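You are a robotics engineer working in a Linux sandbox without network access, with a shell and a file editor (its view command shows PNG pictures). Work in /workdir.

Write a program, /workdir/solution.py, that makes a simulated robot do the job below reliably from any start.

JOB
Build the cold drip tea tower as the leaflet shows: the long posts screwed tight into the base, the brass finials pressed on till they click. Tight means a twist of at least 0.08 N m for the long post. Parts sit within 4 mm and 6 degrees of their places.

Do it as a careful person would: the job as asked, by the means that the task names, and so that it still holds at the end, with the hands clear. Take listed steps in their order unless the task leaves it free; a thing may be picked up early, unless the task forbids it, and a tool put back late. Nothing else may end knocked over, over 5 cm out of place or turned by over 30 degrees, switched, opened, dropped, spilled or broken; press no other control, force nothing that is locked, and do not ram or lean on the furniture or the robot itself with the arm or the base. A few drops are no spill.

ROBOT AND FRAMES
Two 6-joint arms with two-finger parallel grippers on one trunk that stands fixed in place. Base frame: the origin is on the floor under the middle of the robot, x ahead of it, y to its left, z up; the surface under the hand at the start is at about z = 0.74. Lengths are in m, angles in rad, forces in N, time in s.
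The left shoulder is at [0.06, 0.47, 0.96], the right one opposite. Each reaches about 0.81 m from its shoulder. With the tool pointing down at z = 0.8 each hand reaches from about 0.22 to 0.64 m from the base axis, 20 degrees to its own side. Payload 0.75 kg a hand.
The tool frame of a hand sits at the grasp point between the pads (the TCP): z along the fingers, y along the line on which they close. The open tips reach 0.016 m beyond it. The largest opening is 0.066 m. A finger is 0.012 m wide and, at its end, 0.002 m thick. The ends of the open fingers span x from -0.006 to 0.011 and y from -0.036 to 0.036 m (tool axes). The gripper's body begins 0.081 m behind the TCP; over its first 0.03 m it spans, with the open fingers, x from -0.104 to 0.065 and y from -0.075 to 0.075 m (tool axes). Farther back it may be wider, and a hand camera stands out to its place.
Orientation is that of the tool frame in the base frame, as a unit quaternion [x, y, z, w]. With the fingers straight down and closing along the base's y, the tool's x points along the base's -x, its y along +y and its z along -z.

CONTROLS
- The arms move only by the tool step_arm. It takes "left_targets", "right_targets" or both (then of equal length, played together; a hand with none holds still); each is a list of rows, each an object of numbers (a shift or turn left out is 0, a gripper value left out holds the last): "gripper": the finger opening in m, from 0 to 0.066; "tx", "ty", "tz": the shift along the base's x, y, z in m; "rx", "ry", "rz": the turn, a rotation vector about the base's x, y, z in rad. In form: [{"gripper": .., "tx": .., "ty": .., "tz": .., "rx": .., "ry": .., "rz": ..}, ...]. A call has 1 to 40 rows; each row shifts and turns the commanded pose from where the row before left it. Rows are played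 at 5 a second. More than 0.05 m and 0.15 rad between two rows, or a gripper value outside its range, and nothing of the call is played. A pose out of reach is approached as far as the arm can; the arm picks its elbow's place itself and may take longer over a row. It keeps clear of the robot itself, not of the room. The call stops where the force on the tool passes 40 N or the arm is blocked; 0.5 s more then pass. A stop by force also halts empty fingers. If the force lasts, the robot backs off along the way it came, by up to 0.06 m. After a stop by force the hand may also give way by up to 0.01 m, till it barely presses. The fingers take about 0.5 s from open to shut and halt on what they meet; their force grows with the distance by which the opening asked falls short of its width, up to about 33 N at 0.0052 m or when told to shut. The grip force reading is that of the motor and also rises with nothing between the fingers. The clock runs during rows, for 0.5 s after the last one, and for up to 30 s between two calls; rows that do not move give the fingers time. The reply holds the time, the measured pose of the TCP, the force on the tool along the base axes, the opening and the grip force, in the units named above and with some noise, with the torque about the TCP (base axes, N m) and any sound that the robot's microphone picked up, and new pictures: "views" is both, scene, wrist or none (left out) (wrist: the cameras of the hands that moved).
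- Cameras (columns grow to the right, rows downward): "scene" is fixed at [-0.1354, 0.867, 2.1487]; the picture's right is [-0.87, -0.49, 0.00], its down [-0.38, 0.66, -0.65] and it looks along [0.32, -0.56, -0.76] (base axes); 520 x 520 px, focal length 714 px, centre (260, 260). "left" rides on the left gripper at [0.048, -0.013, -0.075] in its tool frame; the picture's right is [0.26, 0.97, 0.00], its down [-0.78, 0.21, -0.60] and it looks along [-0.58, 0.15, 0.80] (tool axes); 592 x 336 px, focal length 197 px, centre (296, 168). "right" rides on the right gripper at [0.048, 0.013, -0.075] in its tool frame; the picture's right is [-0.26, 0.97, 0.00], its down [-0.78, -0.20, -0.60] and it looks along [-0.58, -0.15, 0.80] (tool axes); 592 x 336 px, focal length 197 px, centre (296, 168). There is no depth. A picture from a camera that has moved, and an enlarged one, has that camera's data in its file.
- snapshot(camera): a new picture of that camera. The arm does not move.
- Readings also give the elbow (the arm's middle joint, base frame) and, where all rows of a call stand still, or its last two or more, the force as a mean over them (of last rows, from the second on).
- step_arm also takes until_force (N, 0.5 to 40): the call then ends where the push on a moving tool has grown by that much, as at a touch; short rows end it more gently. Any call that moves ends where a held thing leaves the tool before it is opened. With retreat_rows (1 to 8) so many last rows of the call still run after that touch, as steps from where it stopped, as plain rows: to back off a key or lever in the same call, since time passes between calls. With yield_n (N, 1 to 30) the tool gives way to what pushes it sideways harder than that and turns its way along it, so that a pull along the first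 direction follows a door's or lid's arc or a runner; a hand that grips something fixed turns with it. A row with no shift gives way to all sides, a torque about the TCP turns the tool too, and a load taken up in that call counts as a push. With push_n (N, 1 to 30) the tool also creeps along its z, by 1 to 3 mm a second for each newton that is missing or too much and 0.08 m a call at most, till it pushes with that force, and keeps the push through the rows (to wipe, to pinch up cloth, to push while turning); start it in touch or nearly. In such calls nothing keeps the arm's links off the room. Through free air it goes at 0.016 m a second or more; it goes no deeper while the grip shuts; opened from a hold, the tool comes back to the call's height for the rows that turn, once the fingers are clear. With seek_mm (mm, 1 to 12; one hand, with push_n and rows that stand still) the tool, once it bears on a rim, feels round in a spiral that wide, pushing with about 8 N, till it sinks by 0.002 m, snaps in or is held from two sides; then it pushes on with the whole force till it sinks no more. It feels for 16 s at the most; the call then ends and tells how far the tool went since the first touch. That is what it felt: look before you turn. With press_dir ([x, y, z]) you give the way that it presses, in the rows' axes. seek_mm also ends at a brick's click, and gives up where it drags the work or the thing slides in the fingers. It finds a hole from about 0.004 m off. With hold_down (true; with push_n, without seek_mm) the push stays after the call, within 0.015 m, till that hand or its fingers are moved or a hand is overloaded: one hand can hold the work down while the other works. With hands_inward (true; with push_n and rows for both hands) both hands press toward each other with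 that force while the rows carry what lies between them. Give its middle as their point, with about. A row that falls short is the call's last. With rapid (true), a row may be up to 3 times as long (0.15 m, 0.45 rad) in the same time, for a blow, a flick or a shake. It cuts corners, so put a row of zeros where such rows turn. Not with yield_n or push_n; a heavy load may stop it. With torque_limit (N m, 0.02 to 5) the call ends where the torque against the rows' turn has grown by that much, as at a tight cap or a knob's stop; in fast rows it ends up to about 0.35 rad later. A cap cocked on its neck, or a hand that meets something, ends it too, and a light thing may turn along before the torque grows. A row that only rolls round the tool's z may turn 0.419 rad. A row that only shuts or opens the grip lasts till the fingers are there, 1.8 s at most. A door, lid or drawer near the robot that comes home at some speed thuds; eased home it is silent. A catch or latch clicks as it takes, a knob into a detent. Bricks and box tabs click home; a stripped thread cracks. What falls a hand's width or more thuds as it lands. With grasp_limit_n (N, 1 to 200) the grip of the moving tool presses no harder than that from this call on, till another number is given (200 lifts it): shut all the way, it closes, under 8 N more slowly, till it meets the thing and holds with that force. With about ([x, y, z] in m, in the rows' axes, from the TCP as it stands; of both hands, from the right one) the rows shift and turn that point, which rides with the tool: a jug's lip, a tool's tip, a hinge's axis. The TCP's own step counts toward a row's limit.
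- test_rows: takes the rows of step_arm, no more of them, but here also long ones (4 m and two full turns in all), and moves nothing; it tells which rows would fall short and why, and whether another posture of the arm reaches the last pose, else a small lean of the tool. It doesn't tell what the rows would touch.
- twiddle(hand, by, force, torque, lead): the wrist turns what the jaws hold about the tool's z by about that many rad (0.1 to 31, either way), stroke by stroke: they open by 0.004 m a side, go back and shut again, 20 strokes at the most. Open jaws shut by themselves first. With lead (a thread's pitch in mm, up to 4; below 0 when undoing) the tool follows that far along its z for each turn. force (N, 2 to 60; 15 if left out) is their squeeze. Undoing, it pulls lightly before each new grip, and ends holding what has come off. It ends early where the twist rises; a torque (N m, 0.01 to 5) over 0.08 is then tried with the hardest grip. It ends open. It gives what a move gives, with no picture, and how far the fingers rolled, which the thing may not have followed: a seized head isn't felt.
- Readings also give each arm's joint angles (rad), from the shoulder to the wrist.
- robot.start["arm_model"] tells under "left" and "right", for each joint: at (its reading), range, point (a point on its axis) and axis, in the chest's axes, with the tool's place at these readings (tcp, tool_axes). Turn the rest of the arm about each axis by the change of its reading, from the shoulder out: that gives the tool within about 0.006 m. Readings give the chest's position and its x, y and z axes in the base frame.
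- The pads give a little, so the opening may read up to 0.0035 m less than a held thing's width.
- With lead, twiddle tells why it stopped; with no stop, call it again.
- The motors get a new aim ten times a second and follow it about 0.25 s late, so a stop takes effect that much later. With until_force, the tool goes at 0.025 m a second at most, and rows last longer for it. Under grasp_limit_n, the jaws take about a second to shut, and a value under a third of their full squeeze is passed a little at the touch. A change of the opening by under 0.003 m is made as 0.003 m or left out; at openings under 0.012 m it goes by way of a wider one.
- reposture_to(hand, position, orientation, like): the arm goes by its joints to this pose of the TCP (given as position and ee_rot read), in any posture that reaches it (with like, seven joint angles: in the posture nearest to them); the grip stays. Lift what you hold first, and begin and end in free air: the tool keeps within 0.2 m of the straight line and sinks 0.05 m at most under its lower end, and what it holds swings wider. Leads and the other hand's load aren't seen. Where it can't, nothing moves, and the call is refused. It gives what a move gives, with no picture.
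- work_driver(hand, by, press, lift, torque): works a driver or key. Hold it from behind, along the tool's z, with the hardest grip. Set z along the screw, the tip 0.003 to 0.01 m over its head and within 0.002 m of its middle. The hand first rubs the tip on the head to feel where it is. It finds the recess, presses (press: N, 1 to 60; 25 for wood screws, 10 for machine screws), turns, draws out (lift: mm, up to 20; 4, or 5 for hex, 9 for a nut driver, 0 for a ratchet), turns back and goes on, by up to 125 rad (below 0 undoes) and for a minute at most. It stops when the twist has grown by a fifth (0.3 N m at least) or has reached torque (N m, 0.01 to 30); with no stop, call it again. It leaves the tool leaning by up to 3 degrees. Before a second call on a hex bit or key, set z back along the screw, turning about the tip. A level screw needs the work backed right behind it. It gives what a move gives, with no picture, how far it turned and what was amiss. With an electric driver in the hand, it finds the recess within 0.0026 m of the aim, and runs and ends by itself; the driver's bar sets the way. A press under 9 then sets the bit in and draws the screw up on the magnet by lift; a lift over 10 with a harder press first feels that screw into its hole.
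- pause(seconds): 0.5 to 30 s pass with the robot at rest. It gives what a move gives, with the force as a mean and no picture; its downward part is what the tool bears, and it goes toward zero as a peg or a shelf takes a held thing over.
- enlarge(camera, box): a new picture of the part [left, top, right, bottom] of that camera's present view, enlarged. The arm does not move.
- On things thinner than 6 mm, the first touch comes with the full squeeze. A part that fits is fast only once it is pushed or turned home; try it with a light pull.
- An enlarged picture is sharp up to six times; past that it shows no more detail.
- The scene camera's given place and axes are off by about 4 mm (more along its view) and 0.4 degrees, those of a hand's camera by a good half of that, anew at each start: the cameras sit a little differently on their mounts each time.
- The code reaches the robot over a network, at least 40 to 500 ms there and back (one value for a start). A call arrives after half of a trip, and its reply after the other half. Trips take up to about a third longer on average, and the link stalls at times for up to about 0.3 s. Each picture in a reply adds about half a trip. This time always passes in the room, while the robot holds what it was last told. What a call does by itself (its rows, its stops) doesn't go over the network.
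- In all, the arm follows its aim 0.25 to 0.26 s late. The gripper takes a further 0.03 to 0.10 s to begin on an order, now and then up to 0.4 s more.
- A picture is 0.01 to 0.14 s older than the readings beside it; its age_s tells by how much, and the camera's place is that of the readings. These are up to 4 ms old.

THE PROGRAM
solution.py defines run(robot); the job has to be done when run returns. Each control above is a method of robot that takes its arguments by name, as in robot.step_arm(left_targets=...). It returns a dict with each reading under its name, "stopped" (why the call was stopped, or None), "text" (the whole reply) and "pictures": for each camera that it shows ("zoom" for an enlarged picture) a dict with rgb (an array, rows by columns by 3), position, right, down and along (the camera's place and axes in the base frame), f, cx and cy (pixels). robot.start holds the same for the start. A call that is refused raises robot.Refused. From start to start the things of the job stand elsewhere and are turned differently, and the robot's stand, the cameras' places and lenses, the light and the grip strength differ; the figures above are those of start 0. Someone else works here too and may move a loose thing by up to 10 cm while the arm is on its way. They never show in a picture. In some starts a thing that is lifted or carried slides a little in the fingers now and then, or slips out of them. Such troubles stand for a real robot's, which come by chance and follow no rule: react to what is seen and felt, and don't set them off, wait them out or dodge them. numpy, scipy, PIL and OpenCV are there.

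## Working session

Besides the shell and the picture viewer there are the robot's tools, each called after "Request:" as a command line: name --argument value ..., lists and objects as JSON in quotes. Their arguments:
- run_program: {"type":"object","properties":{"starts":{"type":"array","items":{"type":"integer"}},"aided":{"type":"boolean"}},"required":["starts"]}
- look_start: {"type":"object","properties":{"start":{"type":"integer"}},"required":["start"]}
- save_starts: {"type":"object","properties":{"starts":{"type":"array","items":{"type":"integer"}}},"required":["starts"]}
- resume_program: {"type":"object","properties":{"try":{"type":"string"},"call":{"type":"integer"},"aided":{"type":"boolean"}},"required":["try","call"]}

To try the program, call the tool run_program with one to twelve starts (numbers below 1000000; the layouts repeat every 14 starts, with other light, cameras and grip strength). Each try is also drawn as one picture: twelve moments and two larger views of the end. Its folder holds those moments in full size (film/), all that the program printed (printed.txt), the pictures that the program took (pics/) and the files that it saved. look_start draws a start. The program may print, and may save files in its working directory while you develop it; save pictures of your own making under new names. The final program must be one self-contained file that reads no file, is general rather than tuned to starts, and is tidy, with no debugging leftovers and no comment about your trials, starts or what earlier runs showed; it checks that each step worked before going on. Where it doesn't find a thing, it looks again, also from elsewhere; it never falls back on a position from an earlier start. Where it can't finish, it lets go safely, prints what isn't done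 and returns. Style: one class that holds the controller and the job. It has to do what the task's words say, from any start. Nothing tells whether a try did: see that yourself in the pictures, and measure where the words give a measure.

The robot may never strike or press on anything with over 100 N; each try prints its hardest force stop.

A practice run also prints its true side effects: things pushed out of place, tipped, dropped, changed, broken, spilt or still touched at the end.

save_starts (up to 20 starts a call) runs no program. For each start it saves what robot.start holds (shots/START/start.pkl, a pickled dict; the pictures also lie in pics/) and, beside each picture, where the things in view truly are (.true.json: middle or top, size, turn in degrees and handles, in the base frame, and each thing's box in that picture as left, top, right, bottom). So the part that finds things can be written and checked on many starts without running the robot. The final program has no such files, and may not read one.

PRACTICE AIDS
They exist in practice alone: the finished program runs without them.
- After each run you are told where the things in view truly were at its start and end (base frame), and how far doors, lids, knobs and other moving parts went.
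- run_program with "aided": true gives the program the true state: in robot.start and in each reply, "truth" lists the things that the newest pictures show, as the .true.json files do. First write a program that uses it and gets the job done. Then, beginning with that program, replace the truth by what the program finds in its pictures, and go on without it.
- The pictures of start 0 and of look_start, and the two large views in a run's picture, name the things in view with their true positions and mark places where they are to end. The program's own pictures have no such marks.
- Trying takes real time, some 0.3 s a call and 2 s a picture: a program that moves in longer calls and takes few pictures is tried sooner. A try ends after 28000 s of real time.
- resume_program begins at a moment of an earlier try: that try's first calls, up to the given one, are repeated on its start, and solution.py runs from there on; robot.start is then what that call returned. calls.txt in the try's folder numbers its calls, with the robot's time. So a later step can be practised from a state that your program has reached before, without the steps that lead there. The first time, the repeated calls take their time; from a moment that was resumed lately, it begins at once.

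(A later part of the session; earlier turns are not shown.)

```bash
cd /workdir/dev; cat p4_plan.py p5_grasp.py p7_job.py p8_survey.py
```

```text
    # ------------------------------------------------------------ keeping clear

    def room_gaps(self, centres, radii, spare=()):
        """Distance from each ball to the table, leaflet, next workplace, platform and all things but those spared."""
        x, y, z = np.moveaxis(centres - self.board, -1, 0)
        off_board = (np.abs(x) > BOARD[0] + radii) | (np.abs(y) > BOARD[1] + radii)
        gaps = np.min([z + BOARD[2] * off_board, self.leaflet + .25 * np.clip(z, 0, .5) - x,
                       np.max([.57 - np.abs(y), z - .17, .28 - centres[..., 0]], 0)], 0) - radii
        gaps = np.minimum(gaps, np.maximum(centres[..., 0] - PLATFORM[0], centres[..., 2] - PLATFORM[1]) - radii)
        for part in self.parts + self.fixtures:
            if part.frame is not None and not self.carried(part) and not any(part is other for other in spare):
                gaps = np.minimum(gaps, gap_to(part, centres, radii))
        return gaps

    def bulk(self, arm, q):
        """Balls that fill the arm and what it carries."""
        centres, radii = arm_balls(arm, q, arm.width)
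        if arm.held:
            balls = arm.held.drawing.balls
            centres = np.concatenate([centres, apply(true_frame(arm, q) @ arm.hold, balls[:, :3])], -2)
            radii = np.r_[radii, balls[:, 3]]
        return centres, radii

    def arm_gaps(self, arm, centres, radii):
        """Distance from each ball to the other arm."""
        other = self.other(arm)
        there, sizes = self.bulk(other, other.joints)
        apart = cdist(centres.reshape(-1, 3), there) - sizes
        return apart.min(1).reshape(centres.shape[:-1]) - radii

    def clearance(self, arm, q):
        centres, radii = self.bulk(arm, q)
        return np.minimum(self.room_gaps(centres, radii), self.arm_gaps(arm, centres, radii) - .01).min(-1)

    def passable(self, arm, starts, goals, ends):
        """Which straight joint moves keep clear? Near the ends (joints, clearance) less room is asked."""
        starts, goals = np.broadcast_arrays(starts, goals)
        counts = (np.abs((goals - starts) * REACHES).sum(-1) / .025).astype(int) + 2
        q = np.concatenate([np.linspace(a, b, n) for a, b, n in zip(starts, goals, counts)])
        frames = true_frame(arm, q)
        wanted = np.min([gap - .002 + .25 * norm((q - end) * REACHES) for end, gap in ends] + [np.full(len(q), .022)], 0)
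        fine = self.clearance(arm, q) > wanted
        if arm.held and arm.held.kind in BRIMFUL:
            fine &= (frames @ arm.hold)[:, 2, 2] > np.cos(.2)
        return np.logical_and.reduceat(fine, np.cumsum(counts) - counts)

    def route(self, arm, goal):
        """Waypoints of a free way to these joints, or None."""
        start = arm.joints
        ends = [(q, self.clearance(arm, q[None])[0]) for q in (start, goal)]
        if self.passable(arm, start[None], goal[None], ends)[0]:
            return [goal]
        first, last = true_frame(arm, start), true_frame(arm, goal)
        for scatter in (.03, .06, .1, .14):
            vias = between(first, last, np.clip(self.chance.uniform(-.3, 1.3, 120), 0, 1))
            rise = self.chance.uniform(0, 4 * scatter, (120, 1)) * UP
            vias = inverse(arm, shifted(vias, self.chance.normal(0, scatter, (120, 3)) * [1, 1, 0] + rise))
            if not arm.held:
                vias[::3] = start + self.chance.uniform(0, 1, (40, 1)) * (goal - start)
                vias[::3, 1:] += self.chance.uniform(.1, 1, (40, 1)) * (PARKED - vias[::3])[:, 1:]
            vias = vias[margin(arm, vias) > 0]
            vias = vias[self.clearance(arm, vias) > .025][:45]
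            if not len(vias):
                continue
            out, back = vias[self.passable(arm, start, vias, ends)], vias[self.passable(arm, vias, goal, ends)]
            pairs = np.array([(a, b) for a in out for b in back]).reshape(-1, 2, 6)
            length = sum(norm((a - b) * REACHES) for a, b in ((start, pairs[:, 0]), (pairs[:, 0], pairs[:, 1]), (pairs[:, 1], goal)))
            pairs = pairs[np.argsort(length + .1 * (pairs[:, 0] != pairs[:, 1]).any(-1))[:80]]
            for k in range(0, len(pairs), 16):
                for a, b in pairs[k:k + 16][self.passable(arm, pairs[k:k + 16, 0], pairs[k:k + 16, 1], ends)]:
                    return [a, goal] if (a == b).all() else [a, b, goal]
        return None

    def travel(self, arm, goal, may_displace=True):
        """Moves the arm through free air to these joints; the other arm makes way if it has to."""
        other = self.other(arm)
        way = self.route(arm, goal) if self.arm_gaps(arm, *self.bulk(arm, goal)).min() > .03 else None
        if way is None and may_displace and not other.held:
            self.park(other)
            way = self.route(arm, goal)
        if way is None:
            raise Setback(f"the {arm.name} arm finds no free way")
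        self.move(arm, way)

    def move(self, arm, way):
        self.swing(arm, way, .09 if arm.held else .14)
        self.resync(arm, way[-1])

    def park(self, arm):
        goal = PARKED * [arm.side, 1, 1, 1, 1, 1]
        if np.abs(arm.joints - goal).max() > .1:
            self.travel(arm, goal, may_displace=False)

    def viewpoints(self, arm, points, distance, elevation, azimuth, reserved):
        """Joints from which the hand's camera sees the points, near that distance, elevation and (either) azimuth.

        They keep clear of the other arm at its present and its reserved joints.
        """
        count, target, other = 2500, np.mean(points, 0), self.other(arm)
        home = np.arctan2(*(arm.shoulder - target)[1::-1])
        turned, raised = home + self.chance.uniform(-1.7, 1.7, count), self.chance.uniform(.05, 1.55, count)
        far = distance * np.exp(self.chance.uniform(-.15, .7, count))
        axes = tool_axes(turned + np.pi, np.pi / 2 - raised, self.chance.normal(0, 1, count))
        axes = axes @ turn(self.chance.normal([.08 * arm.side, .3, 0], .1, (count, 3)))
        eyes = target + far[:, None] * (np.cos(raised)[:, None] * heading(turned) + np.sin(raised)[:, None] * UP)
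        q = np.vstack([arm.joints, inverse(arm, pose(eyes - axes @ place(arm.lens), axes))])
        cameras = true_frame(arm, q) @ arm.lens
        eyes, sight = place(cameras), apply(np.linalg.inv(cameras), target[None])[:, 0]
        away = unit(eyes - target)
        cost = 2 * np.abs(np.log(norm(sight) / distance)) + 1.5 * np.abs(np.arcsin(away[:, 2]) - elevation)
        cost += .6 * norm((q - arm.joints) * REACHES) - .6 * (np.arange(len(q)) == 0)
        if azimuth is not None:
            cost += 1.5 * np.abs(np.sin(np.arctan2(away[:, 1], away[:, 0]) - azimuth))
        aimed = (np.abs(sight[:, 0]) < .6 * sight[:, 2]) & (np.abs(sight[:, 1] + .3 * sight[:, 2]) < .3 * sight[:, 2])
        keep = np.nonzero((margin(arm, q) > 0) & aimed)[0]
        keep = keep[np.argsort(cost[keep])[:500]]
        keep = keep[self.clearance(arm, q[keep]) > .025]
        mine, sizes = self.bulk(arm, q[keep])
        for joints in reserved:
            theirs, radii = self.bulk(other, joints)
            clear = (cdist(mine.reshape(-1, 3), theirs) - radii).min(1).reshape(len(keep), -1) - sizes > .03
            keep, mine = keep[clear.all(1)], mine[clear.all(1)]
        centres, radii = arm_balls(other, reserved[0] if len(reserved) else other.joints, other.width)
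        for point in points:
            hidden = blocked(eyes[keep], point, centres, radii + .003)
            for part in self.parts:
                if part.frame is not None and not self.carried(part) and gap_to(part, point[None], 0.0)[0] > .001:
                    hidden |= behind(eyes[keep], np.tile(point, (len(keep), 1)), part)
            cost[keep] += 6 * hidden / len(points)
        return q[keep[np.argsort(cost[keep])[:4]]]

    def look_from(self, arm, points, distance, elevation, azimuth=None, reserved=()):
        """Brings the hand's camera to a viewpoint. Tells whether it got to one."""
        for q in self.viewpoints(arm, np.atleast_2d(points), distance, elevation, azimuth, reserved):
            if (q == arm.joints).all():
                return True
            way = self.route(arm, q)
            if way is not None:
                self.move(arm, way)
                return True
        return False


    # ------------------------------------------------------------ choosing a grasp

    def site_costs(self, arm, part, frame, rise, back=APPROACH, ways=slice(None)):
        """How awkward it is to hold the part at that frame in each way, to come and go, and to raise it."""
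        how, stand_in = HANDLING[part.kind], Record(drawing=part.drawing, frame=frame)
        tools = frame @ how.tools[ways].reshape(-1, 4, 4)
        stations = [(backed(tools, k * back), how.opening) for k in ((0, .4, 1) if back else (0,))]
        stations += [(shifted(tools, up * UP), how.width) for up in np.arange(rise, 0, -.045)]
        q = inverse(arm, np.array([frames for frames, _ in stations]))
        room = margin(arm, q).min(0)
        costs = np.where(room > 0, .08 / (np.maximum(room, 0) + .04), np.inf)
        for k, (_, opening) in enumerate(stations):
            alive = np.nonzero(np.isfinite(costs))[0]
            centres, radii = arm_balls(arm, q[k, alive], opening)
            gaps = self.room_gaps(centres, radii, [part])
            if opening == how.opening:
                gaps = np.minimum(gaps, gap_to(stand_in, centres, radii))
            gap = np.minimum(2 * gaps[:, :FINGER_BALLS].min(1), gaps[:, FINGER_BALLS:].min(1))
            costs[alive] += np.where(gap > .003, np.maximum(.015 / np.maximum(gap, .003) - 1, 0) / (1 + k), np.inf)
        all_costs = np.full(how.tools.shape[:2], np.inf)
        all_costs[ways] = costs.reshape(-1, len(AZIMUTHS))
        return all_costs

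    def site(self, part, frame, rise):
        """The costs at that frame by arm, way, turn of the part that makes no difference to it, and remaining azimuth."""
        period = len(AZIMUTHS) // 3 if part.kind == "shelf" else 1
        costs = np.array([self.site_costs(arm, part, frame, rise) + HANDLING[part.kind].dislike / 2 for arm in self.arms])
        return Record(frame=frame, costs=costs.reshape(2, -1, len(AZIMUTHS) // period, period), period=period)

    def leg(self, part, start, end):
        """The easiest grasp that takes the part from one site to another."""
        costs = start.costs.min(2) + end.costs.min(2)
        hand, way, phase = np.unravel_index(costs.argmin(), costs.shape)
        first, last = (site.costs[hand, way, :, phase].argmin() * site.period for site in (start, end))
        return Record(arm=self.arms[hand], part=part, cost=costs.min(), tool=HANDLING[part.kind].tools[way, first + phase],
                      goal=end.frame, spin=pose(np.zeros(3), about(2, AZIMUTHS[last] - AZIMUTHS[first])))

    def free_spots(self, part, count):
        """Places on the board with room round them, within easy reach of the arms."""
        spots = self.board + lattice(.02, BOARD[0] - .045, BOARD[1] - .045, 0)
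        room = np.min([norm((spots - middle(other))[:, :2]) - other.drawing.radius - .03 * other.seated
                       for other in self.around(part)], 0) - part.drawing.radius
        reaches = np.array([norm((spots - arm.shoulder)[:, :2]) for arm in self.arms])
        merit = np.minimum(room, .06) - .3 * np.maximum(reaches.min(0) - .5, 0) - .3 * np.maximum(reaches.max(0) - .62, 0)
        chosen = []
        for k in np.argsort(-merit):
            if room[k] > .02 and len(chosen) < count and all(norm(spots[k] - spot) > .05 for spot in chosen):
                chosen.append(spots[k])
        return chosen

    def stopovers(self, part):
        """Sites where the part can be set down to be gripped anew."""
        spots = self.free_spots(part, 10)
        frames = [pose(spot) for spot in spots if part.kind not in ("long post", "shelf")]
        if lean(part.frame) > 1:
            frames += [frame for spot in spots[:3] for frame in lying(part.drawing, spot, AZIMUTHS[::3])]
        return [self.site(part, frame, LIFT) for frame in frames]

    def choose_grasp(self, part, seat):
        """The first leg of the easiest way of the part to the seat; its cost is that of the whole way."""
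        start, end = self.site(part, part.frame, LIFT), self.site(part, seat, HANDLING[part.kind].rise)
        best = self.leg(part, start, end)
        if best.cost > 2 * STOPOVER and np.isfinite(start.costs).any():
            stops = self.stopovers(part)
            onward = np.array([self.leg(part, stop, end).cost for stop in stops])
            onward = [min(STOPOVER + min(self.leg(part, stop, other).cost + rest for other, rest in zip(stops, onward)), direct)
                      for stop, direct in zip(stops, onward)]
            for stop, rest in zip(stops, onward):
                grasp = self.leg(part, start, stop)
                grasp.cost += STOPOVER + rest
                best = min(best, grasp, key=lambda choice: choice.cost)
        return best

    def choose_turning(self, part):
        """The hand and the way to hold the standing post that make for long, easy strokes."""
        how, frame, choices = HANDLING[part.kind], pose(place(part.frame)), []
        for arm in self.arms:
            costs = worst = self.site_costs(arm, part, frame, 0, back=0) + how.dislike
            entries = self.site_costs(arm, part, frame, 0)
            for steps in range(1, 19):
                worst = np.maximum(worst, np.roll(costs, -steps, 1))
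                easiest = np.min([np.roll(entries, -k, 1) for k in range(steps + 1)], 0)
                total = worst + .3 * easiest + 40 / steps
                way, low = np.unravel_index(total.argmin(), total.shape)
                entry = np.roll(entries[way], -low)[:steps + 1].argmin()
                choices.append(Record(cost=total.min(), arm=arm, part=part, tool=how.tools[way, low],
                                      entry=AZIMUTHS[entry], sweep=AZIMUTHS[steps]))
        return min(choices, key=lambda choice: choice.cost)

    # ------------------------------------------------------------ the job

    def steps(self):
        return [Record(kind=kind, height=height * MM, entry=entry * MM, offset=offset, part=None)
                for kind, height, entry, on_post in LEAFLET for offset in (HOLES if on_post else [np.zeros(3)])]

    def plan(self, step):
        grasps = [self.choose_grasp(part, self.seat_of(step)) for part in self.parts
                  if part.kind == step.kind and not part.seated and part.frame is not None]
        return min(grasps, key=lambda grasp: grasp.cost)

    def fit_part(self, grasp, step):
        arm, part = grasp.arm, grasp.part
        watcher = self.put(grasp, step)
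        if step.kind == "finial":
            self.press(arm)
        self.let_go(arm)
        part.frame = self.seat_of(step)
        step.part, part.seated = part, True
        self.parts = [other for other in self.parts if other is not part] + [part]
        self.trace(arm, part, self.confirm(step, (arm, watcher)))
        if step.kind == "long post":
            self.screw(step)

    # ------------------------------------------------------------ finding things

    def overview(self):
        """The scene camera's picture at twice its size."""
        width, height = self.optics["scene"].size // 2
        tiles = [[self.call("enlarge", camera="scene", box=[int(x), int(y), int(x + width), int(y + height)])["pictures"]["zoom"]
                  for x in (0, width)] for y in (0, height)]
        view = make_view({**tiles[0][0], "rgb": np.vstack([np.hstack([tile["rgb"] for tile in row]) for row in tiles])}, self.scene)
        self.mask_robot(view)
        return view

    def surface(self, points):
        """The points brought down onto the board or, beside it, onto the table."""
        beside = (np.abs(points - self.board)[..., :2] > BOARD[:2]).any(-1)
        return points * [1, 1, 0] + (self.board[2] - BOARD[2] * beside)[..., None] * UP

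    def refine(self, views, part, rise):
        """Fits a roughly placed part to the views, and tells how well they bear it out."""
        views, others = best_views(views, part, 5), self.around(part)
        if part.kind in ("base", "shelf"):
            fit(views, [part], [slide([part], part.frame, .003, 0, rise)], others, slack=.004)
            frames = swung(part.frame, place(part.frame), np.arange(-1.05, 1.05, .05))
            part.frame = frames[support_at(views, part, frames, .002, others).argmax()]
        fit(views, [part], [slide([part], part.frame, .003, .03, rise)], others, slack=.004)
        return support_at(views, part, part.frame[None], .001, others)[0]

    def find(self, parts, views, area):
        """Searches the area for these like parts, as they stand."""
        probe, step = new_part(parts[0].kind), .004
        spots = self.surface(area[0] + lattice(step, *area[1], 0)) + RAISED.get(probe.kind, 0) * UP
        for other in self.around(probe):
            if other.kind not in ("rack", "stand", "cup"):
                spots = spots[norm((spots - middle(other))[:, :2]) > .7 * (other.drawing.radius + probe.drawing.radius)]
        support = scan(views, probe, pose(spots), step, self.around(probe))
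        found = []
        for _ in range(len(parts) + 3):
            probe.frame = pose(spots[support.argmax()])
            coarse = support.max()
            support[norm(spots - place(probe.frame)) < 1.5 * probe.drawing.radius] = 0
            found.append((self.refine(views, probe, .006 if len(views) > 1 else .0001), probe.frame, coarse, probe.match, probe.seen))
        found.sort(key=lambda entry: -entry[0])
        for part, entry in zip(parts, found):
            part.frame = entry[1]
        return found

    # ------------------------------------------------------------ calibrating

    def calibrate(self, views, parts, motions, slack):
        """Sharpens the arms' error models by fitting the parts' outlines to these views."""
        cameras = [view.camera for view in views if view.camera is not self.scene]
        arms = [arm for arm in self.arms if any(camera.arm is arm for camera in cameras)]
        errors = [[(camera, camera_slopes(arm, camera.joints) @ arm.doubt) for camera in cameras if camera.arm is arm] for arm in arms]
        for camera in cameras:
            camera.frame = camera_frame(camera.arm, camera.joints)
        amounts, doubt = fit(views, parts, errors + motions + [wobble(camera, .0005, .0015) for camera in cameras], slack=slack)
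        for k, arm in enumerate(arms):
            own = slice(k * len(ARM_DOUBT), (k + 1) * len(ARM_DOUBT))
            arm.errors, arm.doubt = arm.errors + arm.doubt @ amounts[own], arm.doubt @ np.linalg.cholesky(doubt[own, own])
        self.take_in(self.now)

    def sight(self, arm, view, parts):
        """Takes one picture of the hand's camera into the arm's error model, if it shows the parts."""
        camera, before = view.camera, (arm.errors, arm.doubt)
        guess = camera.frame = camera_frame(arm, camera.joints)
        slopes = camera_slopes(arm, camera.joints) @ arm.doubt
        half = np.clip(2.5 * norm(slopes[3:]).max(), .03, .13)
        swivel([view], parts, half, half / 7)
        spread = slopes @ slopes.T + np.diag(np.repeat([.004, .01], 3)) ** 2
        arm.errors = arm.errors + arm.doubt @ slopes.T @ np.linalg.solve(spread, twist_between(guess, camera.frame))
        self.calibrate([view], parts, [wobble(camera, .001, .003)], .012)
        seen = sum(part.seen for part in parts)
        if seen > 60 and sum(part.seen * part.match for part in parts) > .5 * seen:
            return True
        arm.errors, arm.doubt = before
        return False
```

```bash
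cd /workdir/dev; cat p6_carry.py dbg.py
```

```text
    # ------------------------------------------------------------ taking

    def around(self, part):
        return [other for other in self.parts + self.fixtures if other is not part and other.frame is not None]

    def locate(self, views, part, reach):
        """Finds a resting part anew within reach of where it was. Tells whether it is there."""
        before, step = part.frame, reach / 8
        frames = shifted(before, lattice(step, reach, reach, 0))
        part.frame = frames[support_at(views, part, frames, step, self.around(part)).argmax()]
        fit(views, [part], [slide([part], part.frame, .003, .05, .001, .005)], self.around(part), slack=1.5 * step)
        if part.seen < 15 or part.match < .5:
            part.frame = before
            return False
        return True

    def close_up(self, arm, part):
        size = part.drawing
        return self.shoot(self.camera_of(arm), middle(part), max(size.height / 2, size.radius) + .02)

    def take(self, grasp):
        """Comes at the part along the fingers, looking at it twice, grips it and lifts it."""
        arm, part, how = grasp.arm, grasp.part, HANDLING[grasp.part.kind]
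        self.travel(arm, inverse(arm, backed(part.frame @ grasp.tool, APPROACH)))
        self.grip(arm, how.opening)
        for reach, back in ((.008, .028), (.004, .013)):
            if not self.locate([self.close_up(arm, part)], part, reach):
                raise Setback(f"the {part.kind} is not where it was")
            goal = backed(part.frame @ grasp.tool, back)
            if back > .02:
                self.glide(arm, goal)
            self.settle(arm, place(goal), .002)
        self.settle(arm, place(part.frame @ grasp.tool), .001, tries=3)
        self.trace(arm, part, twist_between(arm.frame, part.frame @ grasp.tool))
        self.grip(arm, 0, grasp_limit_n=how.squeeze)
        if abs(arm.width - how.width) > .007:
            raise Setback(f"the {part.kind} is not between the fingers")
        arm.held, arm.hold = part, np.linalg.inv(arm.frame) @ part.frame
        self.nudge(arm, place(arm.frame), LIFT * UP, step=.007)

    def let_go(self, arm):
        """Opens the fingers and draws them back along themselves."""
        part, arm.held = arm.held, None
        self.grip(arm, HANDLING[part.kind].opening)
        self.nudge(arm, place(arm.frame), -APPROACH * arm.frame[:3, 2], step=.008)

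    # ------------------------------------------------------------ putting

    def tower(self):
        return [part for part in self.parts if part.seated]

    def seat_of(self, step, above=0.0):
        """The frame where the step's part belongs, as the tower now stands."""
        base = self.base.frame
        frame = pose(place(base) * [1, 1, 0] + (self.board[2] + step.height + above) * UP, about(2, yaw(base)))
        frame = shifted(frame, frame[:3, :3] @ step.offset)
        below = [part for part in self.tower() if part is not step.part]
        pins = np.array([top(part) for part in below if part.kind.endswith("post")][-6:])
        if step.kind in ("short post", "finial"):
            frame[:2, 3] = pins[norm(pins - place(frame)).argmin(), :2]
        elif step.kind == "shelf":
            centre = pins[-3:, :2].mean(0)
            spokes = (pins[-3:, :2] - centre) @ [1, 1j] * np.exp(-1j * yaw(base))
            frame = pose(np.r_[centre, frame[2, 3]], about(2, yaw(base) + np.angle((spokes ** 3).sum()) / 3))
        elif step.kind in ("glass", "globe", "lid"):
            frame[:2, 3] = top([part for part in below if part.kind in ("shelf", "globe")][-1])[:2]
        return frame

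    def observe(self, cameras, centre, half, motions, subjects, search=None):
        """Measures the subjects and the tower against each other in new pictures of these cameras."""
        views = [self.shoot(camera, centre, half + .02 * (k == 0)) for k, camera in enumerate(cameras)]
        tower = self.tower()
        if search:
            search(views)
        motions = motions + [slide(tower, self.base.frame, .001, .01)] + [wobble(part, .00015, .0015) for part in tower]
        motions += [wobble(camera, .0015, .005) for camera in cameras[1:]]
        near = [part for part in tower if gap_to(part, centre[None], 0.0)[0] < half + .03 and not any(part is s for s in subjects)]
        fit(views, subjects + near, motions, self.parts, slack=.004)
        return views

    def observe_held(self, arm, centre, half, watcher, search=False):
        """Measures where the held part is, against the tower and in the hand."""
        part, cameras = arm.held, [self.camera_of(hand) for hand in (arm, watcher) if hand]
        own, before = cameras[0], cameras[0].frame
        motions = [motion([own, part], arm.frame, *[.0012] * 3, *[.003] * 3), wobble(own, .0001, .0005),
                   motion([part], arm.frame, *IN_HAND)]
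        self.observe(cameras, centre, half, motions, [part], search and (lambda views: self.search_in_hand(arm, views)))
        arm.hold = np.linalg.inv(own.frame @ np.linalg.inv(before) @ arm.frame) @ part.frame

    def search_in_hand(self, arm, views):
        """Searches how far the part has slid and swung between the fingers."""
        part, across = arm.held, arm.frame[:3, 1]
        trials = lattice(.002, .018, .008, .012)
        along = part.frame[:3, 2]
        shifts = np.outer(trials[:, 0], along) + np.outer(trials[:, 1], np.cross(along, across))
        frames = pose(place(arm.frame) + shifts, turn(np.outer(trials[:, 2] / .05, across))) @ shifted(part.frame, -place(arm.frame))
        part.frame = frames[(support_at(views, part, frames, .002, self.around(part)) - 3 * norm(trials)).argmax()]

    def miss(self, part, seat):
        """The twist that takes the part to the seat; only a shelf's turn about its axis matters."""
        twist = np.r_[place(seat) - place(part.frame), np.cross(part.frame[:3, 2], seat[:3, 2])]
        if part.kind == "shelf":
            twist[5] = wrap(3 * (yaw(seat) - yaw(part.frame))) / 3
        return twist

    def correct(self, arm, twist, turning):
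        """Moves the held part by this twist, or only by its shift."""
        if turning:
            self.glide(arm, nudged(arm.frame @ arm.hold, twist) @ np.linalg.inv(arm.hold), step=.007)
        else:
            self.nudge(arm, place(arm.frame @ arm.hold), twist[:3] * (np.abs(twist[:3]) > .0003), step=.007)

    def bring(self, grasp, step):
        """Carries the part over its seat and posts the other hand to watch. Returns the watcher, if there is one."""
        arm, how, other = grasp.arm, HANDLING[step.kind], self.other(grasp.arm)
        seat = self.seat_of(step)
        tool = seat @ grasp.spin @ np.linalg.inv(arm.hold)
        self.travel(arm, inverse(arm, shifted(tool, how.rise * UP)))
        poses = [shifted(tool, step.entry * UP), tool, backed(tool, APPROACH)]
        mouth = place(seat) + (step.entry + .004) * UP
        if step.kind == "shelf":
            points = mouth + HOLES @ seat[:3, :3].T - .01 * UP
        else:
            points = mouth + np.outer([0, .5, .9], UP) * min(arm.held.drawing.height, .13 if step.kind in BRIMFUL else .05)
        across = np.arctan2(tool[1, 1], tool[0, 1])
        return other if self.look_from(other, points, .22, .4, across, inverse(arm, np.array(poses))) else None

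    def focus(self, step, above):
        """The centre and half size of what to look at when the part is that high above its seat."""
        size = DRAWINGS[step.kind]
        half = max(size.radius + .01, min(size.height * .7, .06 if size.opaque else .09), .03)
        return place(self.seat_of(step, above + min(size.height / 2, half - .02))), half

    def aim(self, arm, step, watcher):
        """Steers the held part till it hovers squarely just over its seat."""
        part, fine, hover = arm.held, .008 if step.kind == "shelf" else .02, step.entry + .012
        if place(part.frame)[2] > place(self.seat_of(step, hover + .025))[2]:
            self.correct(arm, self.miss(part, self.seat_of(step, hover + .015)), True)
        for tries in range(10):
            centre, half = self.focus(step, step.entry)
            self.observe_held(arm, centre, half + .015 * (tries == 0), watcher, search=tries == 0 or part.match < .5)
            miss = self.miss(part, self.seat_of(step, hover))
            self.trace(arm, part, miss)
            if part.match < .4:
                continue
            level = norm(miss[3:]) < fine * (1 + tries / 4)
            if level and norm(miss[:2]) < .0007 + .0001 * tries and hover < step.entry + .005 and abs(miss[2]) < .002:
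                return
            if level or tries > 1:
                miss[2] += step.entry + .003 - hover
                hover = step.entry + .003
            self.correct(arm, miss, not level)
        raise Setback(f"the {part.kind} can't be aimed at its place")

    def sink(self, arm, step):
        """Lowers the aimed part into its seat. Returns how far it stays above it."""
        left = place(arm.held.frame)[2] - place(self.seat_of(step))[2]
        start = place(arm.frame)[2] - left
        for goal in sorted({max(step.entry - .006, -.002), -.002}, reverse=True):
            self.nudge(arm, place(arm.frame @ arm.hold), (goal - left) * UP, step=.003, learn=False)
            left = place(arm.frame)[2] - start
            self.trace(arm, arm.held, np.array([left]))
            if left > max(goal, 0) + .003:
                break
        return left

    def put(self, grasp, step):
        arm = grasp.arm
        watcher = self.bring(grasp, step)
        for _ in range(4):
            self.aim(arm, step, watcher)
            left = self.sink(arm, step)
            if left < (step.entry - .002 if step.kind == "finial" else .002):
                return watcher
            self.nudge(arm, place(arm.frame), (step.entry + .008 - left) * UP)
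        raise Setback(f"the {step.kind} does not go in")

    def confirm(self, step, hands):
        """Measures where the released part has come to rest. Returns its miss."""
        part, cameras = step.part, [self.camera_of(hand) for hand in hands if hand]
        centre = pose(middle(part))
        motions = [wobble(cameras[0], .0012, .003), motion([part], centre, .001, .001, .002, .02, .02, .02)]
        self.observe(cameras, *self.focus(step, 0), motions, [part])
        return self.miss(part, self.seat_of(step))

    def set_down(self, grasp):
        """Sets the part down on the board."""
        arm, part, goal = grasp.arm, grasp.part, grasp.goal @ grasp.spin
        self.travel(arm, inverse(arm, shifted(goal, LIFT * UP) @ np.linalg.inv(arm.hold)))
        self.observe_held(arm, middle(part), part.drawing.height / 2 + .02, None, search=True)
        self.correct(arm, self.miss(part, shifted(goal, .01 * UP)), True)
        self.nudge(arm, place(part.frame), (place(goal)[2] - place(part.frame)[2] - .0015) * UP, step=.003, learn=False)
        self.let_go(arm)
        part.frame = pose(np.r_[place(part.frame)[:2], place(goal)[2]], goal[:3, :3])

    # ------------------------------------------------------------ pressing and screwing

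    def press(self, arm):
        """Pushes the held finial straight down, harder and harder, till it clicks. Tells whether it did."""
        start, drift = arm.frame, np.zeros(3)
        for force in (5, 10, 15, 20, 25, 30, 34, 0):
            drift += .7 * (place(arm.frame) - place(start)) * [1, 1, 0]
            q = inverse(arm, shifted(start, (place(arm.frame) - place(start)) * UP - drift * (force > 0)))
            torque = -force * jacobian(arm, q)[2]
            goal = q - arm.sag + torque / STIFFNESS + arm.play * np.tanh(torque / STIFFNESS / arm.play)
            self.send(arm, np.linspace(arm.command, goal, 4)[1:])
            self.trace(arm, arm.held, np.r_[force / 1e3, twist_between(start, arm.frame)])
        return True

    def screw(self, step):
        """Turns the standing post in, stroke by stroke. The light grip slips once it is tight, which spares the thread.

        The base is loose and follows the hand, so each stroke begins where the post is and ends where it belongs.
        """
        part, how = step.part, HANDLING[step.kind]
        way = self.choose_turning(part)
        arm, home = way.arm, place(shifted(self.home, self.home[:3, :3] @ step.offset))

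        def hand_at(angles):
            return pose(place(part.frame), about(2, angles)) @ way.tool

        def turns(start, end):
            return np.linspace(start, end, int(abs(end - start) / .135) + 2)[1:]

        def measure():
            camera = self.camera_of(arm)
            motions = [wobble(camera, .0002, .001), slide(self.tower(), self.base.frame, .002, .02, .001),
                       motion([part], part.frame, 0, 0, .001, .003, .003, 0)]
            self.observe([camera], place(part.frame) + .01 * UP, .07, motions, [part])
            return place(part.frame)[2] - place(self.base.frame)[2] - step.height + THREAD.length

        if self.arm_gaps(arm, *self.bulk(arm, inverse(arm, hand_at(turns(0, way.sweep))))).min() < .04:
            self.park(self.other(arm))
        self.travel(arm, inverse(arm, backed(hand_at(way.entry), APPROACH)))
        measure()
        self.glide(arm, hand_at(way.entry), opening=how.opening)
        at, turned, seated_at = way.entry, 0, np.inf
        while turned < min(seated_at + 3.5, 40):
            if at < way.sweep:
                self.follow(arm, inverse(arm, hand_at(turns(at, way.sweep))), opening=how.opening, wait=2)
            self.resync(arm, inverse(arm, hand_at(way.sweep)))
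            gap = measure()
            self.trace(arm, part, np.r_[turned / 1e3, gap, self.now[arm.name + "_torque"][2], twist_between(self.home, self.base.frame)[[0, 1, 5]]])
            if gap < .0004:
                seated_at = min(seated_at, turned)
            self.settle(arm, place(hand_at(way.sweep)), .0015, tries=1)
            across, angles = arm.frame[:3, 1], turns(0, -way.sweep)
            axis = place(part.frame) + across * (across @ (place(arm.frame) - place(hand_at(way.sweep))))
            hold = np.linalg.inv(pose(axis)) @ arm.frame
            end = axis + np.clip(home - axis, -.003, .003) * [1, 1, 0] - min(max(gap, 0), THREAD.pitch * way.sweep / 2 / np.pi) * UP
            path = pose(axis + np.outer(angles / angles[-1], end - axis), about(2, angles)) @ hold
            self.follow(arm, inverse(arm, path), learn=False, opening=0, wait=1, grasp_limit_n=12)
            if abs(arm.width - how.width) > .005:
                raise Setback("the post is not between the fingers")
            self.trace(arm, part, np.r_[place(arm.frame) - place(path[-1]), self.now[arm.name + "_torque"][2]])
            shift = (place(arm.frame @ np.linalg.inv(hold)) - place(part.frame)) * [1, 1, 0]
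            for thing in self.tower():
                thing.frame = shifted(thing.frame, shift)
            at, turned = 0, turned + way.sweep
        self.follow(arm, inverse(arm, hand_at(turns(0, way.entry))), opening=how.opening, wait=2)
        self.nudge(arm, place(arm.frame), -APPROACH * arm.frame[:3, 2], step=.008)
        measure()
        if turned < seated_at:
            raise Setback("the post does not screw in")

import pickle, time, traceback
from PIL import Image
np.set_printoptions(precision=1,suppress=True,linewidth=200)
def L(*a):
    with open('log.txt','a') as f: print(*a,file=f)
def overlay(view,parts,others=()):
    im=view.rgb.clip(0,255).astype(np.uint8).copy()
    cs,_=cv2.findContours(view.hidden,cv2.RETR_LIST,cv2.CHAIN_APPROX_NONE); cv2.drawContours(im,cs,-1,(0,200,255),1)
    for p in parts:
        e=outline(view,p,[o for o in (*parts,*others) if o is not p])
        for u in project(view,e.points)[0]: im[int(u[1]),int(u[0])]=(0,0,255); im[int(u[1])-1,int(u[0])]=(0,255,0)
    return im
def mkpart(kind,p,R=np.eye(3),sure=True):
    return Record(kind=kind,drawing=DRAWINGS[kind],frame=pose(p,R),sure=sure,seen=0,match=0,seated=kind=="base")
def kit(B):
    B=np.array([B[0],B[1],.75]); P=[mkpart('base',B)]+[mkpart('shelf',B+o) for o in ([-.095,.205,.012],[.085,.305,.012])]
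    for y in (-.15,-.22,-.29): P+=[mkpart('long post',B+[.13,y,.007]),mkpart('short post',B+[.035,y,0])]
    return P
KIND={'tea flask':'flask','leaf glass':'glass','water globe':'globe','globe lid':'lid','brass finial':'finial','ring shelf':'shelf','tower base':'base','long post':'long post','short post':'short post'}
ARM0=pickle.load(open('/workdir/shots/0/start.pkl','rb'))['arm_model']
class Dev(TowerBuilder):
    npic=0
    def __init__(s,robot):
        s.log=[]; super().__init__(robot)
    def call(s,control,**kw):
        r=s.raw=super().call(control,**kw)
        s.log.append((control,kw,{k:v for k,v in r.items() if k!='pictures'},[(a.joints,a.command,a.sag.copy()) for a in s.arms]))
        if 'text' in r:
            extra=[l for l in r['text'].split('\n') if not l.startswith(('t:','left_','right_','chest','left joints','right joints')) and 'has an f' not in l and l.strip() and l.strip()!='taken']
            extra=[l for l in extra if not l.startswith('stops so far')]
            if extra or r.get('stopped'): L('  [%d %s]'%(s.ncall0+len(s.log),control),r.get('stopped'),extra)
        return r
    def show(s,arm,tag='',goal=None):
        e='' if goal is None else twist_between(goal,arm.frame)*1e3
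        print('%d t%.0f'%(len(s.log),s.now['t']),tag,place(arm.frame)*1e3,e,'lag',(arm.joints-arm.command)*1e3,'F',arm.force,'w%.1f'%(arm.width*1e3),s.now[arm.name+'_finger_force'])
    def pic(s,view,parts=None,tag=''):
        s.npic+=1; Image.fromarray(overlay(view,s.parts if parts is None else parts)).save('d%03d_%s%s.png'%(s.npic,view.camera.name,tag))
    def shoot(s,*a,**k):
        s.last=super().shoot(*a,**k); return s.last
    def tshow(s,part,tag=''):
        t=s.truth(part.kind,middle(part)); L('   truth',tag,part.kind,t,'est mid',middle(part)*1e3,'z0 %.1f'%(place(part.frame)[2]*1e3),'lean',part.frame[:2,2]*1e3)
    def trace(s,arm,p,m):
        L('   %d t%.0f'%(s.ncall0+len(s.log),s.now['t']),p.kind,p.seen,'%.2f'%p.match,m*1e3,'F',arm.force,'w%.1f'%(arm.width*1e3))
    def observe(s,*a,**k):
        s.views=super().observe(*a,**k); s.seenparts=[Record(**vars(p)) for p in s.parts if p.seated or s.carried(p)]; return s.views
    def pics(s,tag=''):
        for v in s.views: s.pic(v,s.seenparts,tag)
    def dump(s,name='state.pkl'):
        pickle.dump(dict(arms=s.arms,parts=s.parts,scene=s.scene,log=s.log),open(name,'wb'))
    ncall0=0
    def ckpt(s,tag=''):
        n=s.ncall0+len(s.log); d={k:v for k,v in s.__dict__.items() if k not in('robot','raw','log','now','views','last','seenparts')}
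        for v in d['optics'].values(): v.rgb=None; v.slopes={}; v.hidden=None
        pickle.dump(d,open('ck_%d.pkl'%n,'wb')); L('CKPT',n,tag,'t',s.now['t'])
    @classmethod
    def resume(cls,robot,path):
        s=cls.__new__(cls); s.__dict__.update(pickle.load(open(path,'rb'))); s.robot=robot; s.log=[]; s.ncall0=int(path.split('_')[-1][:-4]); s.npic=0
        for a in s.arms:
            if not hasattr(a,'sag'): a.sag=SAG.copy()
            a.play=make_arm(a.name,ARM0[a.name],np.array([0,0,.96])).play
        for p in s.parts+getattr(s,'fixtures',[]):
            p.drawing=DRAWINGS[p.kind]
            if not hasattr(p,'seated'): p.seated=p.kind=='base'
        s.take_in(robot.start if 'left_position' in robot.start else s.call('pause',seconds=.5)); return s
    def truth(s,kind,near=None,cam='scene'):
        T=[t for t in s.call('snapshot',camera=cam)['truth'] if KIND.get(t['name'])==kind]
        if near is not None: T=sorted(T,key=lambda t:norm(np.array(t['centre'])-near))[:1]
        return [(t['centre'],t['yaw'],t['tilt'],t['foot_top_z']) for t in T]
    def true_parts(s,things):
        for t in things:
            k=KIND.get(t['name'])
            if k in ('flask','glass','globe','lid','finial'):
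                c=np.array(t['centre']); p=np.array([c[0],c[1],t['foot_top_z'][0]])
                if not any(o.kind==k and norm(place(o.frame)-p)<.02 for o in s.parts): s.parts.append(mkpart(k,p,sure=False))
    def get(s,kind,i=0): return [p for p in s.parts if p.kind==kind][i]
    def az(s,arm,p): return np.arctan2(p[1]-arm.shoulder[1],p[0]-arm.shoulder[0])
    def at(s,arm,p,tilt,daz=0,roll=0): return pose(p,tool_axes(s.az(arm,p)+daz,tilt,roll))
    def devpark(s,arm): s.swing(arm,[np.array([arm.side*.2,-.75,2.0,0,1.5,0])],.12)
    def devcal(s,arm,B):
        B=np.array([*B,0]); d=unit((B-arm.shoulder)*[1,1,0]); az=s.az(arm,B); S=arm.shoulder*[1,1,0]
        for k,(r,z,da,tilt,daz,roll) in enumerate([(.53,1.03,0,.7,0,2.3),(.42,1.03,-.1,.15,0,0),(.53,1.03,-.25,.7,.2,-2.3),(.5,1.0,.1,.5,.6,.8),(.5,1.0,-.1,.5,-.6,-.8),(.45,1.0,0,.45,0,0)]):
            p=S+r*heading(az+arm.side*-da)+z*UP; q=inverse(arm,s.at(arm,p,tilt,daz,roll))
            s.swing(arm,[q],.14); v=s.shoot(s.camera_of(arm)); F=v.camera.frame
            ok=s.calibrate(arm,v,.12 if k==0 else .06 if k<4 else 0); n=sum(p.seen for p in s.parts)
            print(arm.name,ok,n,'%.2f'%(sum(p.seen*p.match for p in s.parts)/max(n,1)),twist_between(F,v.camera.frame)*1e3)
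    def devworld(s,B):
        s.base=s.parts[0]; s.home=pose([*B,.75]); s.B=np.array([*B,.768]); s.board=np.array([*B,.75]); s.leaflet=.225; s.chance=np.random.default_rng(0)
        s.fixtures=[mkpart('rack',s.board+[.13,y,0]) for y in np.linspace(-.13,-.31,7)]+[mkpart('cup',s.board+[-.085,-.35,0])]
    def devstart(s,B,hands=HANDS):
        s.parts=kit(B); s.devworld(B)
        for arm in s.arms: s.resync(arm)
        for arm in s.arms: s.devpark(arm)
        for arm in s.arms:
            if arm.name in hands: s.devcal(arm,B); s.devpark(arm)
def go(b,n):
    for _ in range(n):
        step=b.todo[0]
        try:
            while True:
                t=time.process_time(); g=b.plan(step); T=g.part.frame@g.tool; final=norm(place(g.goal)-place(b.seat_of(step)))<1e-6
                L('==',step.kind,g.arm.name,'cost %.1f tilt %.2f'%(g.cost,np.arccos(-T[2,2])),'cpu %.1f'%(time.process_time()-t),'t',b.now['t'],'final' if final else place(g.goal))
                b.take(g)
                if final: break
                b.set_down(g); b.tshow(g.part)
            b.fit_part(g,step)
        except Exception:
            L(traceback.format_exc()[-700:]); print(step.kind,traceback.format_exc()[-200:]); b.pic(b.last,None,'fail'); b.ckpt('fail')
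            if hasattr(b,'views'): b.pics('fail')
            return
        b.pics(step.kind.replace(' ','')); b.tshow(g.part); b.tshow(b.base); b.todo.pop(0); b.ckpt(step.kind)
```

```bash
cd /workdir/dev; cat e14.py e13.py vdata.py t_find.py offline.py t_grasp.py ed.py mkp.sh
```

```text
def run(robot):
    b=Dev(robot); V=[]; T={}
    def keep(tag,cam,*a):
        v=b.shoot(cam,*a); r=b.raw
        for t in r.get('truth',[]): T[(t['name'],tuple(np.round(t.get('centre',[0]),2)))]=t
        V.append(dict(tag=tag,name=cam.name,pic=r['pictures'].get('zoom') or r['pictures'][cam.name],joints=[a.joints for a in b.arms],widths=[a.width for a in b.arms]))
    for a in b.arms: b.resync(a,a.joints)
    for a in b.arms: b.devpark(a)
    keep('whole',b.scene)
    for x in (.37,.61):
        for y in (-.39,-.13,.13,.39): keep('tile',b.scene,np.array([x,y,.77]),.2)
    B=[t['centre'][:2] for t in list(T.values())+robot.start['truth'] if t['name']=='tower base'][0]
    b.parts=kit(B); b.devworld(B); B3=np.array([*B,0])
    for arm in b.arms:
        az=b.az(arm,B3); S=arm.shoulder*[1,1,0]
        for r,z,da,tilt,daz,roll in [(.53,1.03,0,.7,0,2.3),(.42,1.03,-.1,.15,0,0),(.53,1.03,-.25,.7,.2,-2.3),(.5,1.0,.1,.5,.6,.8),(.5,1.0,-.1,.5,-.6,-.8),(.45,1.0,0,.45,0,0),(.5,1.05,-.55,.7,0,2.3),(.33,1.05,-.55,.15,0,0)]:
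            b.move(arm,[inverse(arm,b.at(arm,S+r*heading(az+arm.side*-da)+z*UP,tilt,daz,roll))]); keep('cal',b.camera_of(arm))
        b.devpark(arm)
    b.true_parts(list(T.values()))
    for p in b.parts:
        if p.kind in('flask','glass','globe','lid') or (p.kind=='finial' and place(p.frame)[0]>.62):
            arm=b.left if place(p.frame)[1]>B[1] else b.right; b.park(b.other(arm))
            if b.look_from(arm,middle(p),.2,.8): keep(p.kind,b.camera_of(arm),middle(p),.1)
    pickle.dump(dict(views=V,truth=list(T.values()),start={k:v for k,v in robot.start.items() if k!='truth'}),open('V.pkl','wb'))
    b.park(b.left); arm=b.right; b.park(arm); rng=np.random.default_rng(1); D=[]
    P=np.array([.42,-.05,1.03])
    def steer(point,shift,mode):
        J=jacobian(arm,arm.joints,point); down=np.linalg.solve(J,np.r_[0,0,1,0,0,0])
        W=np.zeros((6,3)); W[3:]=np.eye(3); A=np.c_[down,W]
        q=arm.joints+A@np.linalg.solve((J@A)[[0,1,2,5]],np.r_[shift,0])
        if mode=='rows': return b.follow(arm,np.linspace(arm.joints,q,3)[1:])
        way=np.sign(q-arm.joints)*(np.abs(q-arm.joints)>.001); c=np.where(way!=0,q-arm.sag+way*arm.play,arm.command); s=arm.joints; f=forward(arm,c)[0]
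        b.call('reposture_to',hand=arm.name,position=place(f).tolist(),orientation=Rotation.from_matrix(f[:3,:3]).as_quat().tolist(),like=np.insert(arm.sign*c,2,0).tolist()); arm.command=c
        b.learn_sag(arm,way*(np.abs(arm.joints-s)>.003),.6)
    for az,tilt in ((50,.65),(95,.7)):
        F=pose(P,tool_axes(np.radians(az),tilt)); hold=np.linalg.inv(F)@pose(P-.06*UP); b.move(arm,[inverse(arm,shifted(F,.03*UP))])
        for trial in range(3):
            for mode in ('nudge','rows','joints'):
                b.move(arm,[inverse(arm,shifted(F,.025*UP))]); b.glide(arm,F,step=.007); goal=place(arm.frame@hold)+rng.normal(0,.001,3)*[1,1,0]
                for dz in (.004,.004,.004,.007):
                    goal=goal-dz*UP; p=place(arm.frame@hold)
                    if mode=='nudge': b.nudge(arm,p,goal-p)
                    else: steer(p,goal-p,mode)
                    D.append((az,mode,dz,place(arm.frame@hold)-goal,twist_between(F,arm.frame)[3:],arm.joints,arm.command))
    pickle.dump(D,open('D.pkl','wb'))
def run(robot):
    b=Dev.resume(robot,'/workdir/runs/019_start6/ck_280.pkl'); b.home=pose([.435,.01,.75]); b.todo=b.steps()[4:]
    for a in b.arms: b.resync(a,a.joints)
    go(b,11)
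exec(open('/workdir/dev/offline.py').read())
import sys,glob
def load(st,run='023'):
    V=pickle.load(open(f'/workdir/runs/{run}_start{st}/V.pkl','rb')); b=Dev(Record(start=V['start'])); views=[]
    W=V['views'][0]['pic']; big=cv2.resize(W['rgb'],None,fx=2,fy=2,interpolation=cv2.INTER_LINEAR)
    def mk(v,pic):
        for a,q,w in zip(b.arms,v['joints'],v['widths']): a.joints=q; a.width=w; a.frame=true_frame(a,q)
        cam=b.scene if v['name']=='scene' else b.camera_of(b.left if v['name']=='left' else b.right)
        view=make_view(pic,cam); b.mask_robot(view); view.tag=v['tag']; return view
    for v in V['views'][1:9]:
        p=v['pic']; s=2*W['f']/p['f']; M=np.array([[s,0,2*W['cx']-s*p['cx']+.5*s-.5],[0,s,2*W['cy']-s*p['cy']+.5*s-.5]])
        cv2.warpAffine(cv2.GaussianBlur(p['rgb'],(0,0),.5),M,big.shape[1::-1],dst=big,borderMode=cv2.BORDER_TRANSPARENT)
    scene=mk(V['views'][0],dict(W,rgb=big,f=2*W['f'],cx=2*W['cx'],cy=2*W['cy']))
    b.T=[t for t in V['truth'] if t['name'] in KIND]
    return b,scene,[mk(v,v['pic']) for v in V['views'][9:]]
def err(b,kind,frame):
    m=place(frame)+frame[:3,2]*DRAWINGS[kind].height/2; T=[np.array(t['centre']) for t in b.T if KIND[t['name']]==kind]
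    return min((m-t for t in T),key=norm)*1e3 if T else m*1e3
def report(b,kind,found): print('  %-10s'%kind,' | '.join('%.2f c%.2f m%.2f n%d e%.0f'%(f[0],f[2],f[3],f[4],norm(err(b,kind,f[1]))) for f in found))
exec(open('/workdir/dev/vdata.py').read())
for st in sys.argv[1:]:
    b,scene,views=load(st); t=time.process_time(); print('start',st)
    b.board=np.array([.47,0,.75]); b.parts=[new_part(k) for k in ['base']+['shelf']*2+['long post']*3+['short post']*3]; b.base=b.parts[0]
    report(b,'base',b.find([b.base],[scene],(b.board,(.16,.3)))); b.board=place(b.base.frame)*[1,1,0]+.75*UP
    for k in('shelf','long post','short post'): report(b,k,b.find([p for p in b.parts if p.kind==k],[scene],(b.board,BOARD[:2])))
    print('  cpu %.1f'%(time.process_time()-t))
import subprocess,pickle,json
subprocess.run(['bash','/workdir/dev/mkp.sh'],check=True)
exec(open('/workdir/solution.py').read())
BASES={0:(.435,-.09),10:(.435,-.09),4:(.485,-.09),2:(.485,.01),3:(.485,.01)}; BASES.update({k:(.435,.01) for k in (1,6,11,13)}); BASES.update({k:(.485,.06) for k in (5,7,8,9,12)})
def world(k):
    st=pickle.load(open(f'/workdir/shots/{k}/start.pkl','rb')); b=Dev(Record(start=st)); b.parts=kit(BASES[k]); b.devworld(BASES[k])
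    for c in ('scene','left','right'): b.true_parts(json.load(open(f'/workdir/shots/{k}/pics/000_{c}.true.json'))['things'])
    for a in b.arms: a.joints=PARKED*[a.side,1,1,1,1,1]
    return b
exec(open('/workdir/dev/offline.py').read())
import sys
for k in map(int,sys.argv[1:]):
    b=world(k); print('== start',k,place(b.base.frame)*1e3)
    for p in b.parts:
        if p.kind=='finial' and place(p.frame)[2]<.745: p.frame=lying(p.drawing,np.r_[place(p.frame)[:2],.74],np.radians(60.))
    for step in b.steps():
        t=time.process_time()
        if not [p for p in b.parts if p.kind==step.kind and not p.seated]: print(step.kind,'none known'); continue
        out='%-10s'%step.kind
        for _ in range(3):
            g=b.plan(step); x=g.part
            if not np.isfinite(g.cost): out+=' NO GRASP %s pick %.1f'%(place(x.frame)*1e3,b.site(x,x.frame,LIFT).costs.min()); break
            T=x.frame@g.tool; T2=g.goal@g.spin@g.tool; final=norm(place(g.goal)-place(b.seat_of(step)))<1e-6
            out+=' %s c%.1f tilt %.2f>%.2f az %.0f>%.0f'%(g.arm.name[0],g.cost,np.arccos(-T[2,2]),np.arccos(-T2[2,2]),*[np.degrees(np.arctan2(M[1,2],M[0,2])) for M in (T,T2)])+(' ROLL' if T[2,0]>0 else '')
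            if final: break
            x.frame=g.goal; out+=' via %s'%(place(g.goal)[:2]*1e3)
        x.frame=b.seat_of(step); x.seated=True; step.part=x; b.parts=[o for o in b.parts if o is not x]+[x]
        if step.kind=='long post':
            w=b.choose_turning(x); out+=' | turn %s c%.1f sweep %.0f tilt %.2f h %.0f'%(w.arm.name[0],w.cost,np.degrees(w.sweep),np.arccos(-w.tool[2,2]),w.tool[2,3]*1e3)
        if g.cost>3.5 or step.kind=='long post' or len(sys.argv)==2: print(out,'cpu %.1f'%(time.process_time()-t))
def sub(path,a,b,cnt=1):
    s=open(path).read(); assert a in s,(path,a); open(path,'w').write(s.replace(a,b,cnt))
def cut(path,a,b,new):
    s=open(path).read(); i=s.index(a); j=s.index(b,i) if b else len(s); open(path,'w').write(s[:i]+new+s[j:])
#!/bin/bash
cd /workdir/dev; cat p0_math.py p1_shapes.py p2_vision.py p3_ctl.py $(ls p[4-8]_*.py 2>/dev/null) dbg.py "$@" > ../solution.py; python3 -c "import ast;ast.parse(open('../solution.py').read())"
```

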